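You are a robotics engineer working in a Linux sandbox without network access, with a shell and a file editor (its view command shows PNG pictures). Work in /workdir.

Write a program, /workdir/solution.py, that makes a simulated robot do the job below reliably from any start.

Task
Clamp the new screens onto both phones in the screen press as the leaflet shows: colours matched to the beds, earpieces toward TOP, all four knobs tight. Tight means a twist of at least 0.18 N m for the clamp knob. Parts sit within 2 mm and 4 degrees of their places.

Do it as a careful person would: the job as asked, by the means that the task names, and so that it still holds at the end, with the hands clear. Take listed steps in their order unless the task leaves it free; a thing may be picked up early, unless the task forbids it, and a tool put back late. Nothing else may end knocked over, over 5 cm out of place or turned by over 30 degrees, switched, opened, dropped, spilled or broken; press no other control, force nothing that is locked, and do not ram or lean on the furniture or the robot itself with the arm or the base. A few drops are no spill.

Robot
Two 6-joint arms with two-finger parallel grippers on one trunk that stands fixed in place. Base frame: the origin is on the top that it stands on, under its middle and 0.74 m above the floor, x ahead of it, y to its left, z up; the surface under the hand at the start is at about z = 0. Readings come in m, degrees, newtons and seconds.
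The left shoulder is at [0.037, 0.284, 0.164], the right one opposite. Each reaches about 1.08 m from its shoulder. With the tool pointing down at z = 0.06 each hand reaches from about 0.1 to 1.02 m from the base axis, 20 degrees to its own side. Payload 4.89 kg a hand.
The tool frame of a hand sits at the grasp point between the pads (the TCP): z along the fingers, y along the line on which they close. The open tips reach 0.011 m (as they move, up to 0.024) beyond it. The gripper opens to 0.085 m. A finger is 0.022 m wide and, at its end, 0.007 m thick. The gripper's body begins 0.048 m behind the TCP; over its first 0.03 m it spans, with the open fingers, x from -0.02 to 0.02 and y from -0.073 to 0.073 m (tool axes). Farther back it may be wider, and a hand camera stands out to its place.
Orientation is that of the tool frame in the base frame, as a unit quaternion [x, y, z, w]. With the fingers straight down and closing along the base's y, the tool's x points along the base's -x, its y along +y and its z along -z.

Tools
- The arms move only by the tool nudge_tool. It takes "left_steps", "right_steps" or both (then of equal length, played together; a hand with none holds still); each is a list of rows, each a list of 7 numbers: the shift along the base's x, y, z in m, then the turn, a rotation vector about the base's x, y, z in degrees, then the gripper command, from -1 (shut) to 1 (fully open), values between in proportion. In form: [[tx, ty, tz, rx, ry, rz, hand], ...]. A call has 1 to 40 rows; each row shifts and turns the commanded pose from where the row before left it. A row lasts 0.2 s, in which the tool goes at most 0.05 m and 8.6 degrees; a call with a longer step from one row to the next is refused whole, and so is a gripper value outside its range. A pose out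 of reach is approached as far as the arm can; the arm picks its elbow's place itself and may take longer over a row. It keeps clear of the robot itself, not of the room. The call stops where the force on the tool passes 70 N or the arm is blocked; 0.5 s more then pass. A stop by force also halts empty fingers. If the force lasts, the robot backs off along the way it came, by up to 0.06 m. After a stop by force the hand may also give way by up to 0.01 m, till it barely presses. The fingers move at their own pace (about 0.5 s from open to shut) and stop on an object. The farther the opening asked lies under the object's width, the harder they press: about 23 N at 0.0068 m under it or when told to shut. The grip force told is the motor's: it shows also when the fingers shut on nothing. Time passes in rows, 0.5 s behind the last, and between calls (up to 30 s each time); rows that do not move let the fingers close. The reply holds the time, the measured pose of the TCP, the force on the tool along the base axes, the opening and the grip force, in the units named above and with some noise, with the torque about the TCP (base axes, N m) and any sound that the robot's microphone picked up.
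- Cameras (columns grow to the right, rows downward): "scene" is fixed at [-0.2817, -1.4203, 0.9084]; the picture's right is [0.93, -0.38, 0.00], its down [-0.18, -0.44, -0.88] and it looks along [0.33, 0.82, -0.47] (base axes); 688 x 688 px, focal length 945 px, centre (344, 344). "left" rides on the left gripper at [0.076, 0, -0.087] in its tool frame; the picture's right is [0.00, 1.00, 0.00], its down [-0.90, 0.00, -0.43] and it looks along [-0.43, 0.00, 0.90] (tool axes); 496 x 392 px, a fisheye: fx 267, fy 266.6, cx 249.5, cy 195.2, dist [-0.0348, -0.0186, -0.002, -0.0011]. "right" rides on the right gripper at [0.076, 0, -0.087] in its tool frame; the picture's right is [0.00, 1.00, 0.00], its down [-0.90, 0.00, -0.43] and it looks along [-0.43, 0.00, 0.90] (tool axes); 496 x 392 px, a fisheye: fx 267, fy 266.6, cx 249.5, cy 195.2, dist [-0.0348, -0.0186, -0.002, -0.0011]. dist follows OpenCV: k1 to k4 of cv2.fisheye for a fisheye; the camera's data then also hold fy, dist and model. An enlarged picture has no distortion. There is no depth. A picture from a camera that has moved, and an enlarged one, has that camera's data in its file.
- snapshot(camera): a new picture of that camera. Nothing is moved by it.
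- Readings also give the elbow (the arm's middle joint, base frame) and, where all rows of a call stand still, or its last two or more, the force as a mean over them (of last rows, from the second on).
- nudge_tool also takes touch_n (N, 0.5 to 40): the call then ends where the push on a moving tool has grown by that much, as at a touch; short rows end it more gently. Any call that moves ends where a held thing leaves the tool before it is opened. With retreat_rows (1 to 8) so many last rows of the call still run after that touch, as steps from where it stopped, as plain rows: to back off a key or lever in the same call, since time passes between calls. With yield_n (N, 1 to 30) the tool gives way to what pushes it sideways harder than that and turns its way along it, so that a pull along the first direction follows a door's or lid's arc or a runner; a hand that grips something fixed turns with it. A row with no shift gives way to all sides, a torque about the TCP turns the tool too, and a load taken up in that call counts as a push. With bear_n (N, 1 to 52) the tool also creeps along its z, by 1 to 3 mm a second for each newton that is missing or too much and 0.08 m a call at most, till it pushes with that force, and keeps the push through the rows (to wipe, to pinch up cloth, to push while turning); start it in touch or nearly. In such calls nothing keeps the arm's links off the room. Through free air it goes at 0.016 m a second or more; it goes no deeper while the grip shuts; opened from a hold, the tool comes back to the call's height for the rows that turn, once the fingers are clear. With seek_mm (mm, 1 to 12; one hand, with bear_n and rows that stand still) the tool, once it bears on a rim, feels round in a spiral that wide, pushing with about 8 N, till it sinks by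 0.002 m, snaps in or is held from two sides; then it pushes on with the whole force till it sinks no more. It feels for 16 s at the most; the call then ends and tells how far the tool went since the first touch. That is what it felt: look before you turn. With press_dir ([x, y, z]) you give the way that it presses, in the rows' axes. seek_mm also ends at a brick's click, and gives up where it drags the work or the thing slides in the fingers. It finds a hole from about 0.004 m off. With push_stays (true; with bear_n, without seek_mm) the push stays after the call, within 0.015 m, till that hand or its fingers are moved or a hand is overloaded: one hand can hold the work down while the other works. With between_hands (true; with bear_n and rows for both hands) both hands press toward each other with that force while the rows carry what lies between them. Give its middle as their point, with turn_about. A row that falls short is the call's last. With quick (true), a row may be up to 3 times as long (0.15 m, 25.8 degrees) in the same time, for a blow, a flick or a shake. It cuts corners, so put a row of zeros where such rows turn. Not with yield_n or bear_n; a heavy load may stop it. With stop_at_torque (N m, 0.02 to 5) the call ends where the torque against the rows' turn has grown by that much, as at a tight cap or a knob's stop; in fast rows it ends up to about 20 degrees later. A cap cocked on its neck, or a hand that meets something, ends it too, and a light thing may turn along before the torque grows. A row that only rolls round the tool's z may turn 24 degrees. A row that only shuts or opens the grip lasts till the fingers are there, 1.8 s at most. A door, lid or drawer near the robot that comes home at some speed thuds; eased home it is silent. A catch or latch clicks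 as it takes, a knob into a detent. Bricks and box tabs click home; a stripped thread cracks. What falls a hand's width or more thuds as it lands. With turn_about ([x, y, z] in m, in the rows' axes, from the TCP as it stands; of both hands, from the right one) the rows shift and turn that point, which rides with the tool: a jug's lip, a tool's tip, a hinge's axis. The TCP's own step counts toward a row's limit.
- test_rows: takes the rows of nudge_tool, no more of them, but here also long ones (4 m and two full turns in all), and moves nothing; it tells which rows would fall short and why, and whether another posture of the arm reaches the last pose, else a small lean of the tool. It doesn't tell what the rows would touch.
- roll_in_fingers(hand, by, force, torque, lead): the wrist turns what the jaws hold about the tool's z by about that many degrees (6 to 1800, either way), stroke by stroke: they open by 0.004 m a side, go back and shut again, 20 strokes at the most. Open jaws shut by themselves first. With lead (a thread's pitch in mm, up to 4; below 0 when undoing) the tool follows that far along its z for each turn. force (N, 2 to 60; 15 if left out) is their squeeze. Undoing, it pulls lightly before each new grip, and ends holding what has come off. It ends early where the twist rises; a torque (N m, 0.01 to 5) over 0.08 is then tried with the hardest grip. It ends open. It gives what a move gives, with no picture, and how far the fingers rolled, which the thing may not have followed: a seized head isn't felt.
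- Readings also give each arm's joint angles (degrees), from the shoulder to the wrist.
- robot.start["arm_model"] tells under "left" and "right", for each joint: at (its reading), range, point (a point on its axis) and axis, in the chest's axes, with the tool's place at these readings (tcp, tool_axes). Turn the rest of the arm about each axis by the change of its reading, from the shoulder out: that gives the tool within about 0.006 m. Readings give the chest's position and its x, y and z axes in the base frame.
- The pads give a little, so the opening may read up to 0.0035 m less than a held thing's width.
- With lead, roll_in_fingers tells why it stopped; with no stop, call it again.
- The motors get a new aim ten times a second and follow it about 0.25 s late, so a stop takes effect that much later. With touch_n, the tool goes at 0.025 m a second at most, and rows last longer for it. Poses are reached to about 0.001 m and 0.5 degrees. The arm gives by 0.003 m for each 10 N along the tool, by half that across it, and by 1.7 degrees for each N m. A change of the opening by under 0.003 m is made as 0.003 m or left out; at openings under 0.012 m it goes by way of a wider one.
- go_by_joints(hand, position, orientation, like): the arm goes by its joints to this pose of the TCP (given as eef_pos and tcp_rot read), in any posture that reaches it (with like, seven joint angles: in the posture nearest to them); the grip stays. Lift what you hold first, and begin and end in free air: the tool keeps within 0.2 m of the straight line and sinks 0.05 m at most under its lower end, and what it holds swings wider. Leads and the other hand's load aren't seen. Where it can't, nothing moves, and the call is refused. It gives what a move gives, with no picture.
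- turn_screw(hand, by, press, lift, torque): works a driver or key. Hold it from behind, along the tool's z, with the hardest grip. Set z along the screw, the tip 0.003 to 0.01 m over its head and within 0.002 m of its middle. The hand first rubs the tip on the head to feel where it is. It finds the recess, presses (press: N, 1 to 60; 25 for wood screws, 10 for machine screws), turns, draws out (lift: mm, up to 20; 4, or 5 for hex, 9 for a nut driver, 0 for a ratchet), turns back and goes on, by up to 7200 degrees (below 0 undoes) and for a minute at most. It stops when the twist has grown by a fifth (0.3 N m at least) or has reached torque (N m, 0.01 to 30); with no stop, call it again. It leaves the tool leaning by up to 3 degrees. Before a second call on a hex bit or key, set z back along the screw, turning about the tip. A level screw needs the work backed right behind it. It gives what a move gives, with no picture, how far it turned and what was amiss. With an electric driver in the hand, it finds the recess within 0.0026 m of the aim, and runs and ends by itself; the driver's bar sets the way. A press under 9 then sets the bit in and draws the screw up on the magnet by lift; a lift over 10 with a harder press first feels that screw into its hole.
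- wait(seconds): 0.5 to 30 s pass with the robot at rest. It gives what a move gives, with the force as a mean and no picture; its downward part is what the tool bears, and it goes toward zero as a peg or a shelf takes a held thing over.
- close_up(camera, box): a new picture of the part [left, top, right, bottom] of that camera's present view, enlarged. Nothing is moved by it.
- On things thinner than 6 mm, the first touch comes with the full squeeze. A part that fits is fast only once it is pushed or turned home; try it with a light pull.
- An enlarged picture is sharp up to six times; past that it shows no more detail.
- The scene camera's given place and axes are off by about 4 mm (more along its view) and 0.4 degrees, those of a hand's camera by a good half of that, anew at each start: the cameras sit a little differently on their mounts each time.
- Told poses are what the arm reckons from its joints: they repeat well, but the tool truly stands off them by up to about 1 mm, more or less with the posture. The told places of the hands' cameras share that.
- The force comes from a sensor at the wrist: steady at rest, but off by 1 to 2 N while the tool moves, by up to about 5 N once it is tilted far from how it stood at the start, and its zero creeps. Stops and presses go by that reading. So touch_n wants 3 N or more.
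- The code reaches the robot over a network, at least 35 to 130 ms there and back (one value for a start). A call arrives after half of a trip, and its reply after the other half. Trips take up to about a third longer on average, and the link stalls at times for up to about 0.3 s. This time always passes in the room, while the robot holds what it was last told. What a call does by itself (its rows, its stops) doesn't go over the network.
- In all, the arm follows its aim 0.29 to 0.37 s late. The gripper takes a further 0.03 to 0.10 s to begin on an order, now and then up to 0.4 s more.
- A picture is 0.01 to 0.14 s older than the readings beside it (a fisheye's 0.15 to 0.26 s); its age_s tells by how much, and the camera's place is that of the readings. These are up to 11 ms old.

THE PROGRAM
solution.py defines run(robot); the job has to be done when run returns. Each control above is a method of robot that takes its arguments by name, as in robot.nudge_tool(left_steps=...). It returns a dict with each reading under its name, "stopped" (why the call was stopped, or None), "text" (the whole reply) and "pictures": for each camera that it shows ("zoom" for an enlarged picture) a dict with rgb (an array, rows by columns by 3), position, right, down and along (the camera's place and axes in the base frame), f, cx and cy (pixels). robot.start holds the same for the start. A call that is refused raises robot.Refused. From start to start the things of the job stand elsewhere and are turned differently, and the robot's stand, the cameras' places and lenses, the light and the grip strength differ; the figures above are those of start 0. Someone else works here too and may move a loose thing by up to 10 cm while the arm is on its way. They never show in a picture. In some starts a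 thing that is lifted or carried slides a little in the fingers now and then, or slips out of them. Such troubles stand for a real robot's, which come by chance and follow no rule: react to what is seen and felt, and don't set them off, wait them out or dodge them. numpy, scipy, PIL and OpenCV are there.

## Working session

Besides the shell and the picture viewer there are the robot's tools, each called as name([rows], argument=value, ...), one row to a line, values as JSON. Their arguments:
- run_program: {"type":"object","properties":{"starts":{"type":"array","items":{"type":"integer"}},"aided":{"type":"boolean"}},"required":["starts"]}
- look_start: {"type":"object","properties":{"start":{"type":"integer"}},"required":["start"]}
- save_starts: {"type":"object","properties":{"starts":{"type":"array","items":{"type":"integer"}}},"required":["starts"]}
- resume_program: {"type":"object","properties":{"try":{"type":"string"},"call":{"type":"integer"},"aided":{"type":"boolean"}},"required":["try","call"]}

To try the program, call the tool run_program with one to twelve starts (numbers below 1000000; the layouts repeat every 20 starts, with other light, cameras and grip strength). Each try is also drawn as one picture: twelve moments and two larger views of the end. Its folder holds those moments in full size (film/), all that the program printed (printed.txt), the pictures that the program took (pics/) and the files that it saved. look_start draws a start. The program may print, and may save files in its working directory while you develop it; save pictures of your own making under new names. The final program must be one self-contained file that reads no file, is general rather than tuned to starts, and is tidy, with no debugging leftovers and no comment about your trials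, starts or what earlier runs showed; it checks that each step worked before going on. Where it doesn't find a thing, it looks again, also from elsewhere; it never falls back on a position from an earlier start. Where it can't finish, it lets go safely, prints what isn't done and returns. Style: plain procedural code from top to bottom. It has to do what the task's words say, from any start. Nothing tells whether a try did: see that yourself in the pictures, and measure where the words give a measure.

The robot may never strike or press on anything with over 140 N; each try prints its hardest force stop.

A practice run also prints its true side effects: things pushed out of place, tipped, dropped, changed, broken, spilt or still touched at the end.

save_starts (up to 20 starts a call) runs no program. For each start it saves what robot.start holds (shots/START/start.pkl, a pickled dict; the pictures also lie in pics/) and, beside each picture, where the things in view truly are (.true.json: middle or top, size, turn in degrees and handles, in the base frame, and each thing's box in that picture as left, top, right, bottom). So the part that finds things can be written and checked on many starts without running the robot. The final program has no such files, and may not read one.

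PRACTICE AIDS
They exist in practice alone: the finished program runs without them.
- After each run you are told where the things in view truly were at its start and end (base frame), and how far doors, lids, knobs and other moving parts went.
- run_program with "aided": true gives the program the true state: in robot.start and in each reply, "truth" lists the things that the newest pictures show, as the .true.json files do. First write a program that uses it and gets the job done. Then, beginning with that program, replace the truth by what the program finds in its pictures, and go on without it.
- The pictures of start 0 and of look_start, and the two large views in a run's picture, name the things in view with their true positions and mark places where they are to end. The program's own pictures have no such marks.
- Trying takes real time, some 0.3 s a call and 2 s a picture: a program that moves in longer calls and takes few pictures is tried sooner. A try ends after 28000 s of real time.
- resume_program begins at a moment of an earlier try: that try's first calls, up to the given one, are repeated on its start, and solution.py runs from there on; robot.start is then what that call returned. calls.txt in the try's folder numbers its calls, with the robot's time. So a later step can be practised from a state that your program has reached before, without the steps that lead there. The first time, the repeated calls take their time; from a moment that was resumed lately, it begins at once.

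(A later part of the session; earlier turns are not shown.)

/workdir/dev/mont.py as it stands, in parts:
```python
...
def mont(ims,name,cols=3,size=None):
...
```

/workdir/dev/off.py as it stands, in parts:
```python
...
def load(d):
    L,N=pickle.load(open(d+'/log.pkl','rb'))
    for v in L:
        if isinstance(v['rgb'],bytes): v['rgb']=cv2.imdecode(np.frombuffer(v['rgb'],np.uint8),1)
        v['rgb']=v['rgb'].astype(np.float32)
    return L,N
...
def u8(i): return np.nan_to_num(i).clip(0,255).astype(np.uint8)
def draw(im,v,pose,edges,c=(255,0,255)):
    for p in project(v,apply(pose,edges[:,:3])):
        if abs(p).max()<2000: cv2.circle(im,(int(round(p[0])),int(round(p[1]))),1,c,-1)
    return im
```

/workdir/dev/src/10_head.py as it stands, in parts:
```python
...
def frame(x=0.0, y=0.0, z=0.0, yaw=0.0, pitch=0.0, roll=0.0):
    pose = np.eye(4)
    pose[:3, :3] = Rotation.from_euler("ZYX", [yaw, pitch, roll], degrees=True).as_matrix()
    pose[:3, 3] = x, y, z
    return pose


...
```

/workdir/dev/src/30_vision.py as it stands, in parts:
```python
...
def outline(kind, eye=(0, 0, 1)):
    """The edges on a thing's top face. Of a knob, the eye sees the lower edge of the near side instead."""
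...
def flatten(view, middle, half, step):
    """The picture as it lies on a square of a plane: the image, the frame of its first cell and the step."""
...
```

View /workdir/pics/s1.png

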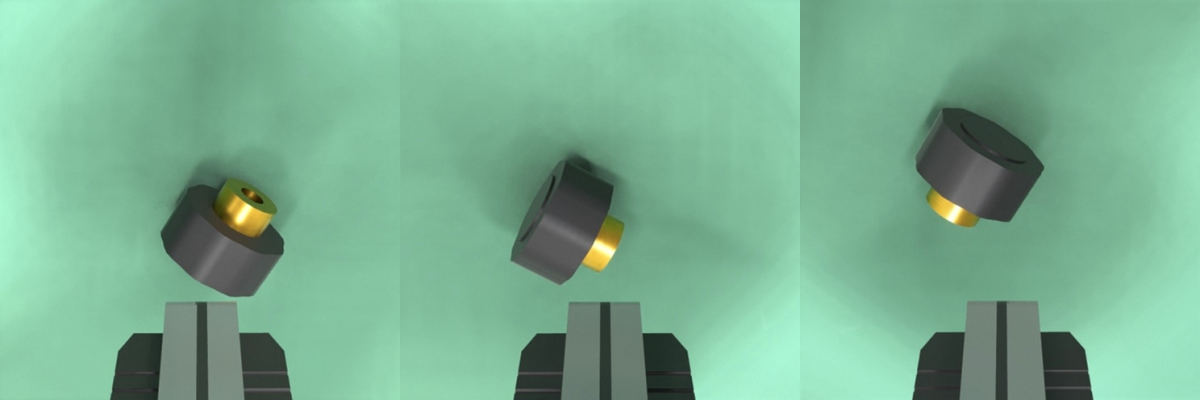

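```bash
cd /workdir; cat > dev/s2.py <<'EOF'
from off import *
ims=[]
for d,i,p in (('019_start112',57,(121.4,283.7,14.0,8.1,-0.2,-0.3)),('019_start101',41,(197.8,370.6,15.4,7.3,-.3,.1)),('019_start101',50,(281.1,-134.1,14.3,6.3,0.1,-0.3))):
    L,N=load('runs/'+d); pose=frame(*np.array(p[:3])/1000,*p[3:])
    im,pl,st=flatten(L[i],pose,0.07,0.0002)
    im=u8(255*(np.nan_to_num(im)/255)**0.6).copy()
    draw(im,dict(pose=pl@frame(z=-100),f=100/st,cx=0,cy=0),pose,outline('screen'))
    ims.append(im[170:530])
    raw=np.nan_to_num(flatten(L[i],pose,0.07,0.0002)[0]).mean(2)
    for prof in (raw[350-20:350+20].mean(0),raw[:,350-20:350+20].mean(1), raw[250:268].mean(0), raw[:,545:580].mean(1)):
        g=np.abs(gaussian_filter1d(prof,1.5,order=1)); k=[j for j in range(1,len(g)-1) if g[j]>g[j-1] and g[j]>=g[j+1] and g[j]>1.0]
        print([(round((j*0.2-70),1),round(float(g[j]),1)) for j in k])
mont(ims,'s1',2,700)
L,N=load('runs/021_start106'); mont([u8(L[i]['rgb']) for i in (14,15,16)],'s2',3,400)
EOF
python3 dev/s2.py; grep -n "#12[6-9] \|#13[01] " runs/019_start112/dbg.txt | cut -c1-350;  grep -n "#2[67][0-9] " runs/019_start112/dbg.txt | cut -c1-350
```

```text
[(-62.0, 16.3), (-49.8, 28.0), (43.8, 3.0), (48.0, 15.9), (53.4, 22.1), (55.4, 21.0), (62.0, 31.0), (63.2, 3.9), (64.8, 2.8)]
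[(-68.6, 20.1), (-64.6, 11.0), (-30.0, 1.2), (-28.4, 19.4), (-25.4, 29.1), (25.4, 29.2), (28.4, 23.3), (30.0, 2.9), (32.0, 1.2), (41.4, 7.9)]
[(-62.0, 15.6), (-49.8, 28.9), (32.8, 1.2), (34.4, 1.0), (37.8, 9.3), (39.8, 9.7), (41.4, 3.0), (44.2, 4.1), (46.8, 2.5), (47.8, 7.6), (55.8, 1.3), (62.0, 29.4), (65.0, 4.3)]
[(-69.4, 4.6), (-61.8, 5.9), (-61.0, 5.6), (-49.4, 13.6), (-29.8, 1.3), (-28.4, 22.0), (-27.2, 1.1), (-25.6, 24.7), (-24.6, 4.7), (-22.2, 3.9), (-17.6, 1.2), (-15.0, 4.4), (-12.0, 8.5), (-10.0, 2.2), (-8.4, 4.2), (-6.8, 1.9), (-0.8, 1.1), (6.8, 3.2), (25.4, 30.0), (28.4, 23.4), (29.8, 3.1), (41.4, 7.8), (50.8, 3.2), (64.4, 4.3)]
[(-62.0, 19.7), (-50.0, 29.5), (48.0, 28.4), (53.4, 18.8), (55.6, 19.3), (60.8, 1.1), (62.0, 26.8), (63.4, 4.4)]
[(-68.6, 18.9), (-64.6, 11.4), (-29.8, 1.1), (-28.4, 18.6), (-25.6, 30.8), (25.4, 35.2), (28.4, 29.6), (29.8, 8.3), (41.6, 10.7), (42.8, 1.1)]
[(-61.8, 19.6), (-49.8, 30.1), (20.4, 1.1), (37.8, 8.7), (40.0, 8.9), (41.4, 2.8), (42.8, 3.5), (47.0, 5.8), (48.0, 23.6), (50.6, 1.0), (52.6, 1.1), (55.0, 1.2), (58.6, 1.4), (59.8, 1.2), (62.0, 32.9), (63.4, 3.4), (65.6, 1.0)]
[(-68.6, 19.4), (-65.8, 4.3), (-64.4, 8.1), (-34.8, 1.0), (-33.8, 1.0), (-28.4, 17.4), (-25.6, 22.3), (-24.6, 2.6), (-22.0, 3.5), (-15.0, 3.4), (-12.0, 8.0), (25.6, 26.3), (28.4, 18.1), (29.6, 1.3), (30.6, 1.2), (41.6, 8.4)]
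[(-69.8, 1.4), (-62.0, 12.3), (-49.8, 2.9), (-14.2, 1.2), (-12.4, 1.2), (48.2, 1.2), (53.4, 9.9), (55.8, 10.0), (62.0, 11.4), (64.2, 1.1)]
[(-42.0, 5.7), (-28.4, 3.0), (25.8, 1.7), (28.6, 13.6), (65.0, 3.5), (66.4, 12.4), (69.2, 22.4)]
[(-69.2, 1.1), (-68.4, 1.1), (-65.4, 1.3), (-61.8, 17.9), (-50.0, 3.4), (-25.8, 1.2), (-25.0, 1.1), (-23.2, 1.0), (38.0, 8.5), (40.0, 9.8), (41.6, 4.0), (43.0, 4.8), (47.2, 9.1), (62.0, 13.6)]
[(-65.8, 1.7), (-64.6, 1.6), (-61.6, 1.5), (-58.6, 9.6), (-42.0, 8.5), (-30.2, 1.4), (-28.4, 6.7), (-25.0, 9.8), (-22.0, 4.1), (-15.0, 4.1), (-12.0, 9.5), (28.4, 9.6), (30.8, 1.0), (55.8, 20.9), (62.8, 2.8), (64.4, 3.0)]
7: 246.4 #129  settle failed [0.1 -0.3 0.5 -0.3 0.3 -0.1]
8: 249.2 #131  pick False 0.0691
9: 249.2 #131 FAILED
42: 461.8 #263  sight v57 ('[121.4 283.7 14.0 8.1 -0.2 -0.3]', 'rel', '[-4.6 -0.1 -2.0 0.1 -0.2 -0.3]') [0.86, 0.86, 0.7, 0.62]
43: 471.5 #269     nudge_tool {'touch_n': 5} [0.1321, 0.2856, 0.0364] 0.0691 [-1.7, 0.4, 0.1] 
44: 474.7 #271  pick False 0.0691
45: 474.7 #271 FAILED
```

View /workdir/pics/s1.png

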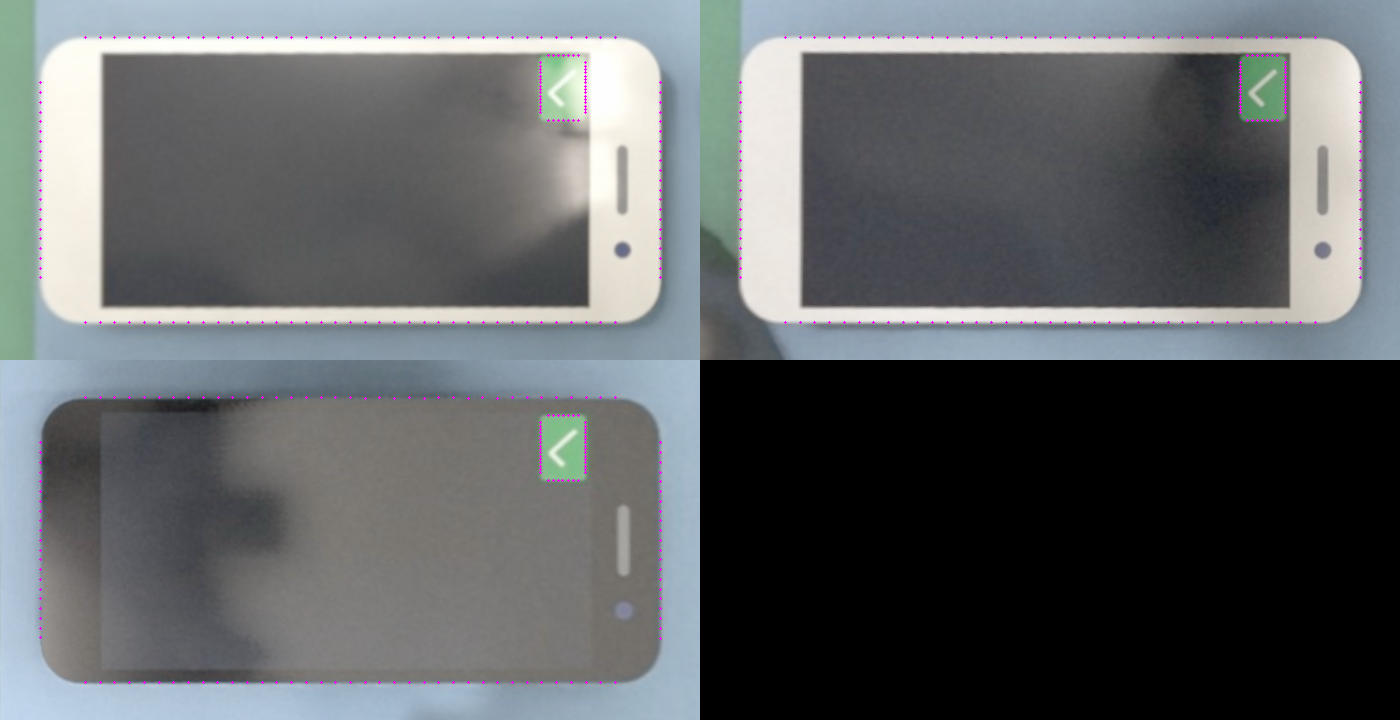

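View /workdir/pics/s2.png

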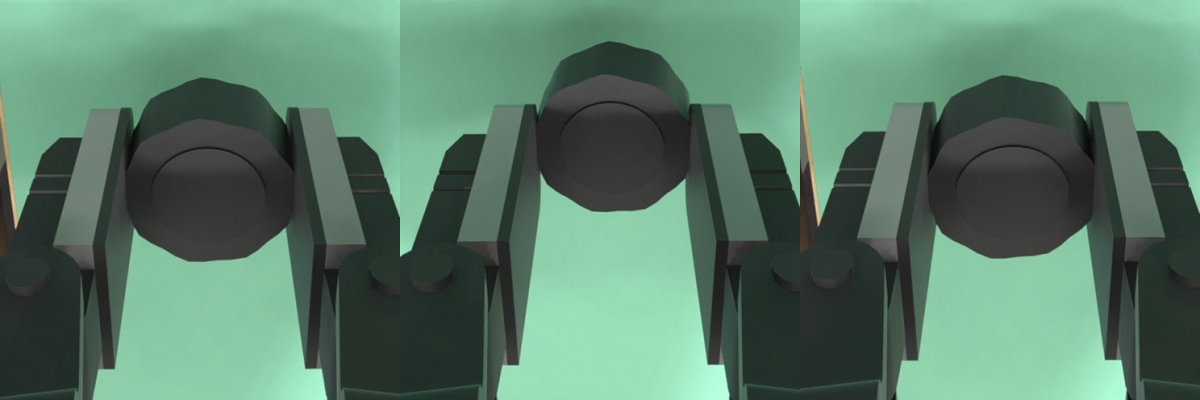

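```bash
cd /workdir; cp -r dev/src dev/src_v1; ls runs/*/log.pkl | tr '\n' ' '; cat dev/t4.py; cat dev/rooms.py | head -20
```

```text
runs/004_start1/log.pkl runs/005_start1/log.pkl runs/007_start1/log.pkl runs/011_start1/log.pkl runs/012_start1/log.pkl runs/013_start20/log.pkl runs/013_start21/log.pkl runs/013_start22/log.pkl runs/013_start23/log.pkl runs/013_start24/log.pkl runs/013_start25/log.pkl runs/013_start26/log.pkl runs/013_start27/log.pkl runs/013_start28/log.pkl runs/013_start29/log.pkl runs/014_start30/log.pkl runs/014_start31/log.pkl runs/014_start32/log.pkl runs/014_start33/log.pkl runs/014_start34/log.pkl runs/014_start35/log.pkl runs/014_start36/log.pkl runs/014_start37/log.pkl runs/014_start38/log.pkl runs/014_start39/log.pkl runs/015_start100/log.pkl runs/015_start102/log.pkl runs/016_start100/log.pkl runs/017_start100/log.pkl runs/018_start100/log.pkl runs/019_start101/log.pkl runs/019_start103/log.pkl runs/019_start106/log.pkl runs/019_start112/log.pkl runs/020_start103/log.pkl runs/021_start106/log.pkl from off import *
ims=[]
for k in list(range(30,40)):
    L,N=load(f'runs/014_start{k}'); T=truth(k); t0=time.time()
    for v in L: v['aim']=frame(*(v['tool']@DOWN@frame(0.095))[:2,3])
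    th=find_things(L); pr=find_press(L); back,left,lf=find_room(L)
    s=''
    for t in T:
        f=min(th,key=lambda f:apart(f['pose'],t['pose']))
        d=apart(f['pose'],t['pose']); a=wrap(angles(f['pose'])[0]-angles(t['pose'])[0])
        if t['kind'] not in('body','screen'): a=(a+90)%180-90
        if t['kind']=='knob': a=0
        if d>0.006 or abs(a)>3 or (f['kind'],f['colour'])!=(t['kind'],t['colour']) or f['votes']<0.5: s+=f" [{t['kind']} {t['colour']} d={d*1000:.0f} a={a:.0f} {f['kind']} {f['colour']} v={f['votes']:.1f}]"
        f['used']=1
    lt=[t for t in LAY[k%20] if 'leaflet' in t['name']][0]
    lp=frame(*lt['centre'][:2],0,lt['yaw']+90)@frame(-0.0965)
    print(k,round(time.time()-t0,1),s,'EXTRA',[(f['kind'],f['pose'][:2,3].round(2).tolist(),round(float(f['votes']),1)) for f in th if 'used' not in f])
    print('    press',np.round(show(pr)[:4]),round(back,3),round(left,3),'leaf err',None if lf is None else np.round(show(inv(lp)@lf)[:4]), np.round(show(inv(pr)@lp)[:4]))
from off import *
R={}
for k in range(20,40):
    L,N=load(f'runs/01{3 if k<30 else 4}_start{k}')
    for v in L: v['aim']=frame(*(v['tool']@DOWN@frame(0.095))[:2,3])
    b=find_beds(L); back,left,lf=find_room(L)
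    if lf is None:
        lt=[t for t in LAY[k%20] if 'leaflet' in t['name']]
        lf=frame(*lt[0]['centre'][:2],0,lt[0]['yaw']+90)@frame(-0.0965) if lt else b@frame(0.17,0,-0.016)
    R[k%20]=(b,back,left,lf); print(k%20,np.round(show(b)[:4]),round(back,3),round(left,3),np.round(show(lf)[:4]))
pickle.dump(R,open('dev/rooms.pkl','wb'))
```

```bash
cd /workdir; wc -l dev/src/*.py dev/*.py; cat dev/build.sh; cat dev/src/10_head.py dev/src/20_move.py
```

```text
   113 dev/src/10_head.py
   244 dev/src/20_move.py
   158 dev/src/30_vision.py
   134 dev/src/40_find.py
   102 dev/src/50_survey.py
   344 dev/src/60_job.py
    59 dev/bundle.py
   224 dev/core.py
    61 dev/dbg.py
    20 dev/drawlay.py
    30 dev/exp1.py
    41 dev/exp2.py
    41 dev/exp3.py
    16 dev/geo.py
    37 dev/lib0.py
    43 dev/m1.py
    11 dev/m2.py
     9 dev/mont.py
    22 dev/o2.py
    20 dev/off.py
    17 dev/ortho.py
    11 dev/rooms.py
     7 dev/s1.py
    14 dev/s2.py
    17 dev/t1.py
    23 dev/t10.py
    20 dev/t2.py
    38 dev/t3.py
    18 dev/t4.py
     9 dev/t5.py
    34 dev/t6.py
    26 dev/t7.py
    19 dev/t8.py
    20 dev/t9.py
    17 dev/tri.py
  2019 total
#!/bin/bash
cd /workdir
cat dev/src/*.py > solution.py
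for f in "$@"; do cat dev/$f.py >> solution.py; done
python3 -m py_compile solution.py && wc -l solution.py
"""Clamp the new screens onto both phones in the screen press.

The hand cameras find the press, the parts and what is in the way. The parts are then stacked in
the leaflet's order: bodies, screens, pads, plates, bars, knobs. Each is measured where it lies,
in the fingers and in its place. Last, the knobs are run down and tightened in turn.

Poses are 4 x 4 matrices in the base frame. A thing's frame lies in the middle of its top face,
with x toward the earpiece. The frame of the press lies on the table, with x toward TOP.
"""
from itertools import product

import cv2
import numpy as np
from numpy.linalg import inv, norm
from scipy.fft import fft2, ifft2, next_fast_len
from scipy.ndimage import gaussian_filter1d, maximum_filter
from scipy.optimize import least_squares
from scipy.spatial.distance import cdist
from scipy.spatial.transform import Rotation

# The robot.
HANDS = ("left", "right")
SIDE = {"left": 1, "right": -1}
OTHER = {"left": "right", "right": "left"}
SHOULDER_Z, UPPER_ARM, FOREARM = 0.164, 0.425, 0.392
WRIST_ASIDE, WRIST_OUT, WRIST_BACK = 0.134, 0.1, 0.242
FULL_OPEN = 0.085
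DOWN = np.diag([-1.0, 1.0, -1.0, 1.0])

# The parts in the leaflet's order (length, width, thickness), and the press.
SIZE = {"body": (0.124, 0.057, 0.008), "screen": (0.124, 0.057, 0.003),
        "pad": (0.124, 0.057, 0.004), "plate": (0.124, 0.057, 0.006),
        "bar": (0.190, 0.016, 0.010), "knob": (0.028, 0.028, 0.020)}
SLABS = ("body", "screen", "pad", "plate")
KNOB_RIM = 0.0125
REST_Z = 0.011
PRESS_SIZE = (0.202, 0.194, 0.012)
BED_Y, BED_Z = 0.046, 0.016
PINS, PIN_TOP = ((0.0654, 0.015), (0.044, 0.032)), 0.0355
STUD_X, STUD_TOP = 0.084, 0.062
LEAFLET_WIDTH, LEAFLET_LENGTH, LEAFLET_SLOPE = 0.42, 0.30, 62
THREAD, PITCH = 0.0055, 1.0

# Handling: how far below a thing's top the finger tips grip it, how much wider than it they open,
# from how far back the hand looks at it and how far the hand lifts it.
GRIP_DEPTH = {"body": 0.0095, "screen": 0.0045, "pad": 0.0055, "plate": 0.0075, "bar": 0.008, "knob": 0.015}
PLAY, LOOK_BACK, LIFT = 0.012, 0.07, 0.035
KNOB_GRIP_Z, TORQUE, PROOF_TORQUE = 0.056, 0.35, 0.27

# The latest readings and what has been found out so far.
NOW = {}


# ---------------------------------------------------------------- geometry

def wrap(angle):
    return (angle + 180) % 360 - 180


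def frame(x=0.0, y=0.0, z=0.0, yaw=0.0, pitch=0.0, roll=0.0):
    pose = np.eye(4)
    pose[:3, :3] = Rotation.from_euler("ZYX", [yaw, pitch, roll], degrees=True).as_matrix()
    pose[:3, 3] = x, y, z
    return pose


def small(change):
    """A pose from a shift in mm and a rotation vector in degrees."""
    pose = np.eye(4)
    pose[:3, :3] = Rotation.from_rotvec(change[3:6], degrees=True).as_matrix()
    pose[:3, 3] = np.asarray(change[:3]) / 1000
    return pose


def apply(pose, points):
    return np.asarray(points) @ pose[:3, :3].T + pose[:3, 3]


def angles(pose):
    return Rotation.from_matrix(pose[:3, :3]).as_euler("ZYX", degrees=True)


def raised(pose, height):
    pose = pose.copy()
    pose[2, 3] += height
    return pose


def backed(pose, distance):
    """A tool's pose, drawn back along its fingers."""
    return pose @ frame(z=-distance)


def between(start, end, share):
    change = inv(start) @ end
    turn = Rotation.from_matrix(change[:3, :3]).as_rotvec(degrees=True)
    return start @ small(share * np.r_[1000 * change[:3, 3], turn])


def apart(a, b):
    """The level distance between two poses."""
    return norm(a[:2, 3] - b[:2, 3])


def gap(a, b):
    """The distance and the angle between two poses."""
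    change = inv(a) @ b
    return norm(change[:3, 3]), np.degrees(Rotation.from_matrix(change[:3, :3]).magnitude())


def corners(pose, length, width):
    return apply(pose, [(a * length / 2, b * width / 2, 0) for a, b in product((-1, 0, 1), repeat=2)])


# ---------------------------------------------------------------- moving an arm

def note(reply):
    NOW.update({name: reading for name, reading in reply.items() if name.startswith((*HANDS, "stopped"))})
    return reply


def tool(hand):
    pose = frame(*NOW[hand + "_eef_pos"])
    pose[:3, :3] = Rotation.from_quat(NOW[hand + "_tcp_rot"]).as_matrix()
    return pose


def rows_for(hand, path):
    """One row for each pose of a path that begins at the pose last commanded."""
    poses = np.array([NOW["aim"][hand], *path])
    turns = Rotation.from_matrix(poses[1:, :3, :3] @ poses[:-1, :3, :3].transpose(0, 2, 1)).as_rotvec(degrees=True)
    command = 2 * NOW["opening"][hand] / FULL_OPEN - 1
    return np.c_[np.diff(poses[:, :3, 3], axis=0), turns, np.full(len(path), command)].tolist()


def move(robot, hand, path, **options):
    """Follows a path and comes to rest. Tells whether the tool got to its end."""
    path = [*path, path[-1], path[-1]]
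    for first in range(0, len(path), 40):
        part = path[first:first + 40]
        reply = note(robot.nudge_tool(**{hand + "_steps": rows_for(hand, part)}, **options))
        distance, angle = gap(part[-1], tool(hand))
        if reply["stopped"] or distance > 0.004 or angle > 3 or "bear_n" in options:
            NOW["aim"][hand] = tool(hand)
            return False
        NOW["aim"][hand] = part[-1]
    return True


def line(start, end, step=0.02):
    """The poses along a straight line, without its start."""
    distance, angle = gap(start, end)
    return [between(start, end, share) for share in np.linspace(0, 1, int(max(distance / step, angle / 7)) + 2)[1:]]


def slide(robot, hand, goal, step=0.02, **options):
    return move(robot, hand, line(NOW["aim"][hand], goal, step), **options)


def settle(robot, hand, goal):
    """Goes to a pose nearby and takes out what the arm lacks of it."""
    arrived = slide(robot, hand, goal, 0.01)
    for _ in range(4):
        if arrived and (apart(goal, tool(hand)) > 0.0003 or gap(goal, tool(hand))[1] > 0.3):
            arrived = slide(robot, hand, NOW["aim"][hand] @ inv(tool(hand)) @ between(tool(hand), goal, 0.7))
    return arrived


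def set_opening(robot, hand, opening):
    NOW["opening"][hand] = opening
    move(robot, hand, [NOW["aim"][hand]])


def in_reach(robot, hand, *paths):
    """Asks the robot whether the arm can follow these paths, one after the other."""
    stride = sum(map(len, paths)) // (40 - len(paths)) + 1
    rows = rows_for(hand, [pose for path in paths for pose in path[::-stride][::-1]])
    if norm(np.array(rows)[:, 3:6], axis=1).sum() > 700:
        return False
    return "every row is in reach" in robot.test_rows(**{hand + "_steps": rows})["text"]


# ---------------------------------------------------------------- the room that an arm takes

def to_polar(hand, pose):
    """A tool's pose as the arm has it: swing, the wrist's reach and height, twist, pitch and roll."""
    wrist = backed(pose, WRIST_BACK)[:3, 3]
    x, y = wrist[:2] - NOW["base"][hand]
    out = np.sqrt(max(x * x + y * y - WRIST_ASIDE ** 2, 0))
    swing = np.degrees(np.arctan2(y, x) + SIDE[hand] * np.arctan2(WRIST_ASIDE, out))
    yaw, pitch, roll = angles(pose @ DOWN)
    return np.array([swing, out, wrist[2], wrap(yaw - swing), pitch, roll])


def from_polar(hand, polar):
    swing, out, height, twist, pitch, roll = polar
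    wrist = frame(*NOW["base"][hand], 0, swing) @ frame(out, -SIDE[hand] * WRIST_ASIDE, height, twist, pitch, roll)
    return backed(wrist @ DOWN, -WRIST_BACK)


def arc(hand, start, end, step=0.02):
    """The poses along a curve round the arm's base, on which the wrist doesn't wind up."""
    first, last = to_polar(hand, start), to_polar(hand, end)
    swing, out, height, twist, pitch, roll = last - first
    length = norm([np.radians(swing) * (max(first[1], last[1]) + 0.05), out, height]) + 0.004 * np.hypot(pitch, roll)
    count = int(max(length / step, norm([swing + twist, pitch, roll]) / 7)) + 1
    return [from_polar(hand, polar) for polar in np.linspace(first, last, count + 1)[1:-1]] + [end]


def placed_spheres(pose, spheres):
    return np.c_[apply(pose, spheres[:, :3]), spheres[:, 3:]]


def arm_spheres(hand, pose):
    """Spheres (x, y, z, radius) that fill the arm from its foot on; None where its joints can't do it."""
    swing, out, height = to_polar(hand, pose)[:3]
    plane = frame(*NOW["base"][hand], SHOULDER_Z, swing)
    axes = (inv(plane) @ pose)[:3, :3]
    ahead = np.cross(axes[:, 2], (0, 1, 0))
    ahead /= norm(ahead)
    joint = np.array([out, 0, height - SHOULDER_Z]) - WRIST_OUT * ahead
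    span = norm(joint)
    if not (out > 0 and 0.145 < span < UPPER_ARM + FOREARM - 0.003 and ahead @ axes[:, 0] < 0.965):
        return None
    lift = np.arctan2(joint[2], joint[0]) + np.arccos((span ** 2 + UPPER_ARM ** 2 - FOREARM ** 2) / (2 * span * UPPER_ARM))
    elbow, aside = UPPER_ARM * np.array([np.cos(lift), 0, np.sin(lift)]), np.array([0, -SIDE[hand] * WRIST_ASIDE, 0])
    spheres = [(0, 0, -SHOULDER_Z, 0.076)] + [(0, 0, z, 0.06) for z in np.linspace(-0.12, 0, 4)]
    spheres += [(*centre, 0.055) for centre in np.linspace(aside, elbow + aside, 7)]
    spheres += [(*elbow - 0.1 * aside, 0.06), (*joint - 0.1 * aside, 0.045), (*joint + aside, 0.05)]
    spheres += [(*centre, 0.045) for centre in np.linspace(elbow, joint, 7)[1:-1]]
    return placed_spheres(plane, np.array(spheres))


def finger_reach(opening):
    """How far the finger tips stand out beyond the tool's frame."""
    return np.interp(opening, (0.016, 0.028, 0.04, 0.057, 0.066, 0.085), (0.0241, 0.0236, 0.0226, 0.0195, 0.0174, 0.011))


def hand_spheres(opening):
    """Spheres that fill the fingers, the gripper and its camera, in the tool's frame.
    The last column is the distance that the robot keeps between them and its own arms."""
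    tip, y = finger_reach(opening), opening / 2
    finger = [(x, y + 0.0035, tip - back, 0.0035) for x in (-0.0075, 0.0075) for back in (0.0035, 0.011, 0.019)]
    finger += [(0, y + 0.011, tip - 0.042, 0.014), (0, y + 0.011, -0.06, 0.02)]
    body = [(0, 0, -back, 0.04) for back in (0.095, 0.13, 0.17, 0.21, 0.255)] + [(0.076, 0, -0.1, 0.022)]
    spheres = np.vstack([finger, np.array(finger) * (1, -1, 1, 1), body])
    return np.c_[spheres, np.full(len(spheres), 0.025)]


def load_spheres(kind, grip):
    """Spheres that fill the gripper and a thing that has this pose in it."""
    length, width, thickness = SIZE[kind]
    xs, ys = (np.linspace(0.005 - size / 2, size / 2 - 0.005, int(size / 0.015) + 1) for size in (length, width))
    spheres = np.array([(x, y, 0.005 - thickness, 0.006, 0) for x in xs for y in ys])
    return np.vstack([hand_spheres(width), placed_spheres(grip, spheres)])


def block(top, length, width, depth, rounding=0.0):
    """An obstacle: a box under a pose, grown all round by rounding."""
    return inv(top @ frame(z=-depth / 2)), np.array([length, width, depth]) / 2, rounding


def obstacles(but=None):
    things = [thing for thing in NOW["loose"] + NOW["placed"] if thing is not but]
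    return NOW["room"] + [block(thing["pose"], *SIZE[thing["kind"]]) for thing in things]


def is_free(hand, path, spheres, blocks, margin):
    """Whether the arm and these spheres on its tool keep off the obstacles and the robot itself."""
    whole = []
    for pose in path:
        arm, end = arm_spheres(hand, pose), placed_spheres(pose, spheres)
        if arm is None:
            return False
        near = np.vstack([arm[:12], NOW["parked"][OTHER[hand]]])
        if (cdist(end[:, :3], near[:, :3]) < end[:, 3:].sum(1, keepdims=True) + near[:, 3]).any():
            return False
        whole += [arm[8:], end[:, :4]]
    whole = np.vstack(whole)
    return all((norm(np.maximum(np.abs(apply(inverse, whole[:, :3])) - half, 0), axis=1)
                > whole[:, 3] + rounding + margin).all() for inverse, half, rounding in blocks)


def routes(hand, start, end, spheres, blocks):
    """The free ways from one pose to another, the low and short ones first."""
    middle = (to_polar(hand, start) + to_polar(hand, end)) / 2
    level = max(start[2, 3], end[2, 3])
    ways = [(start, middle, end)]
    for height, (out, up) in product((0, 0.04, 0.1, 0.2), ((0, 0), (-0.08, 0), (0.08, 0), (0, 0.15), (-0.16, 0.05))):
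        first, last = (raised(pose, min(level + height - pose[2, 3], 0.06 + height)) for pose in (start, end))
        middle = (to_polar(hand, first) + to_polar(hand, last)) / 2 + (0, out, up, 0, 0, 0)
        ways.append((first, middle, last))
    for first, middle, last in ways:
        via = from_polar(hand, middle)
        path = line(start, first) + arc(hand, first, via) + arc(hand, via, last) + line(last, end)
        away = [pose for pose in path if min(gap(pose, start)[0], gap(pose, end)[0]) > 0.025]
        if is_free(hand, away + [end], spheres, blocks, 0) and (not away or is_free(hand, away, spheres, blocks, 0.008)):
            yield path


def travel(robot, hand, goal, spheres=None):
    """Takes the tool to a pose by a free way. Tells whether it got there."""
    spheres = hand_spheres(NOW["opening"][hand]) if spheres is None else spheres
    for path in routes(hand, NOW["aim"][hand], goal, spheres, obstacles()):
        if in_reach(robot, hand, path):
            return move(robot, hand, path)
    return False


def stations(hand):
    """The poses from ready to parked. The upper arm stands upright in each, clear of the walls."""
    return [from_polar(hand, (swing * SIDE[hand], WRIST_OUT + FOREARM * np.sin(elbow),
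                              SHOULDER_Z + UPPER_ARM + FOREARM * np.cos(elbow), 0, 0, 0))
            for swing, elbow in zip((-35, -45, -60), np.radians((90, 60, 26)))]


def pass_through(robot, hand, poses):
    path = [pose for start, end in zip([NOW["aim"][hand], *poses], poses) for pose in arc(hand, start, end, 0.04)]
    if not move(robot, hand, path):
        raise RuntimeError(f"the {hand} arm is held up")


def use(robot, hand):
    """Only one arm works at a time: parks the other one, high above the table, and readies this one."""
    working = NOW["working"]
    if working == hand:
        return
    if working:
        if not travel(robot, working, stations(working)[0]):
            raise RuntimeError(f"the {working} arm finds no way up")
        pass_through(robot, working, stations(working)[1:])
    NOW["working"] = hand
    if hand:
        pass_through(robot, hand, stations(hand)[1::-1])


# ---------------------------------------------------------------- taking pictures

def camera_pose(picture):
    pose = frame(*picture["position"])
    pose[:3, :3] = Rotation.from_matrix(np.c_[picture["right"], picture["down"], picture["along"]]).as_matrix()
    return pose


def look(robot, hand, points):
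    """An enlarged picture of some points, with the pose of its camera."""
    lens, mount = NOW["lens"][hand], NOW["mount"][hand]
    pixels = project(dict(lens, pose=tool(hand) @ mount), points)
    size = np.array(lens["rgb"].shape[1::-1])
    low = np.clip(pixels.min(0) - 6, 0, size - 40)
    high = np.clip(pixels.max(0) + 6, low + 30, size)
    picture = note(robot.close_up(camera=hand, box=[int(side) for side in (*low, *high)]))["pictures"]["zoom"]
    pose = camera_pose(picture)
    pose[:3, 3] = tool(hand)[:3, 3] - pose[:3, :3] @ inv(mount)[:3, 3]
    return dict(rgb=picture["rgb"].astype(np.float32), f=picture["f"], cx=picture["cx"], cy=picture["cy"],
                pose=pose @ NOW["correction"][hand])
```

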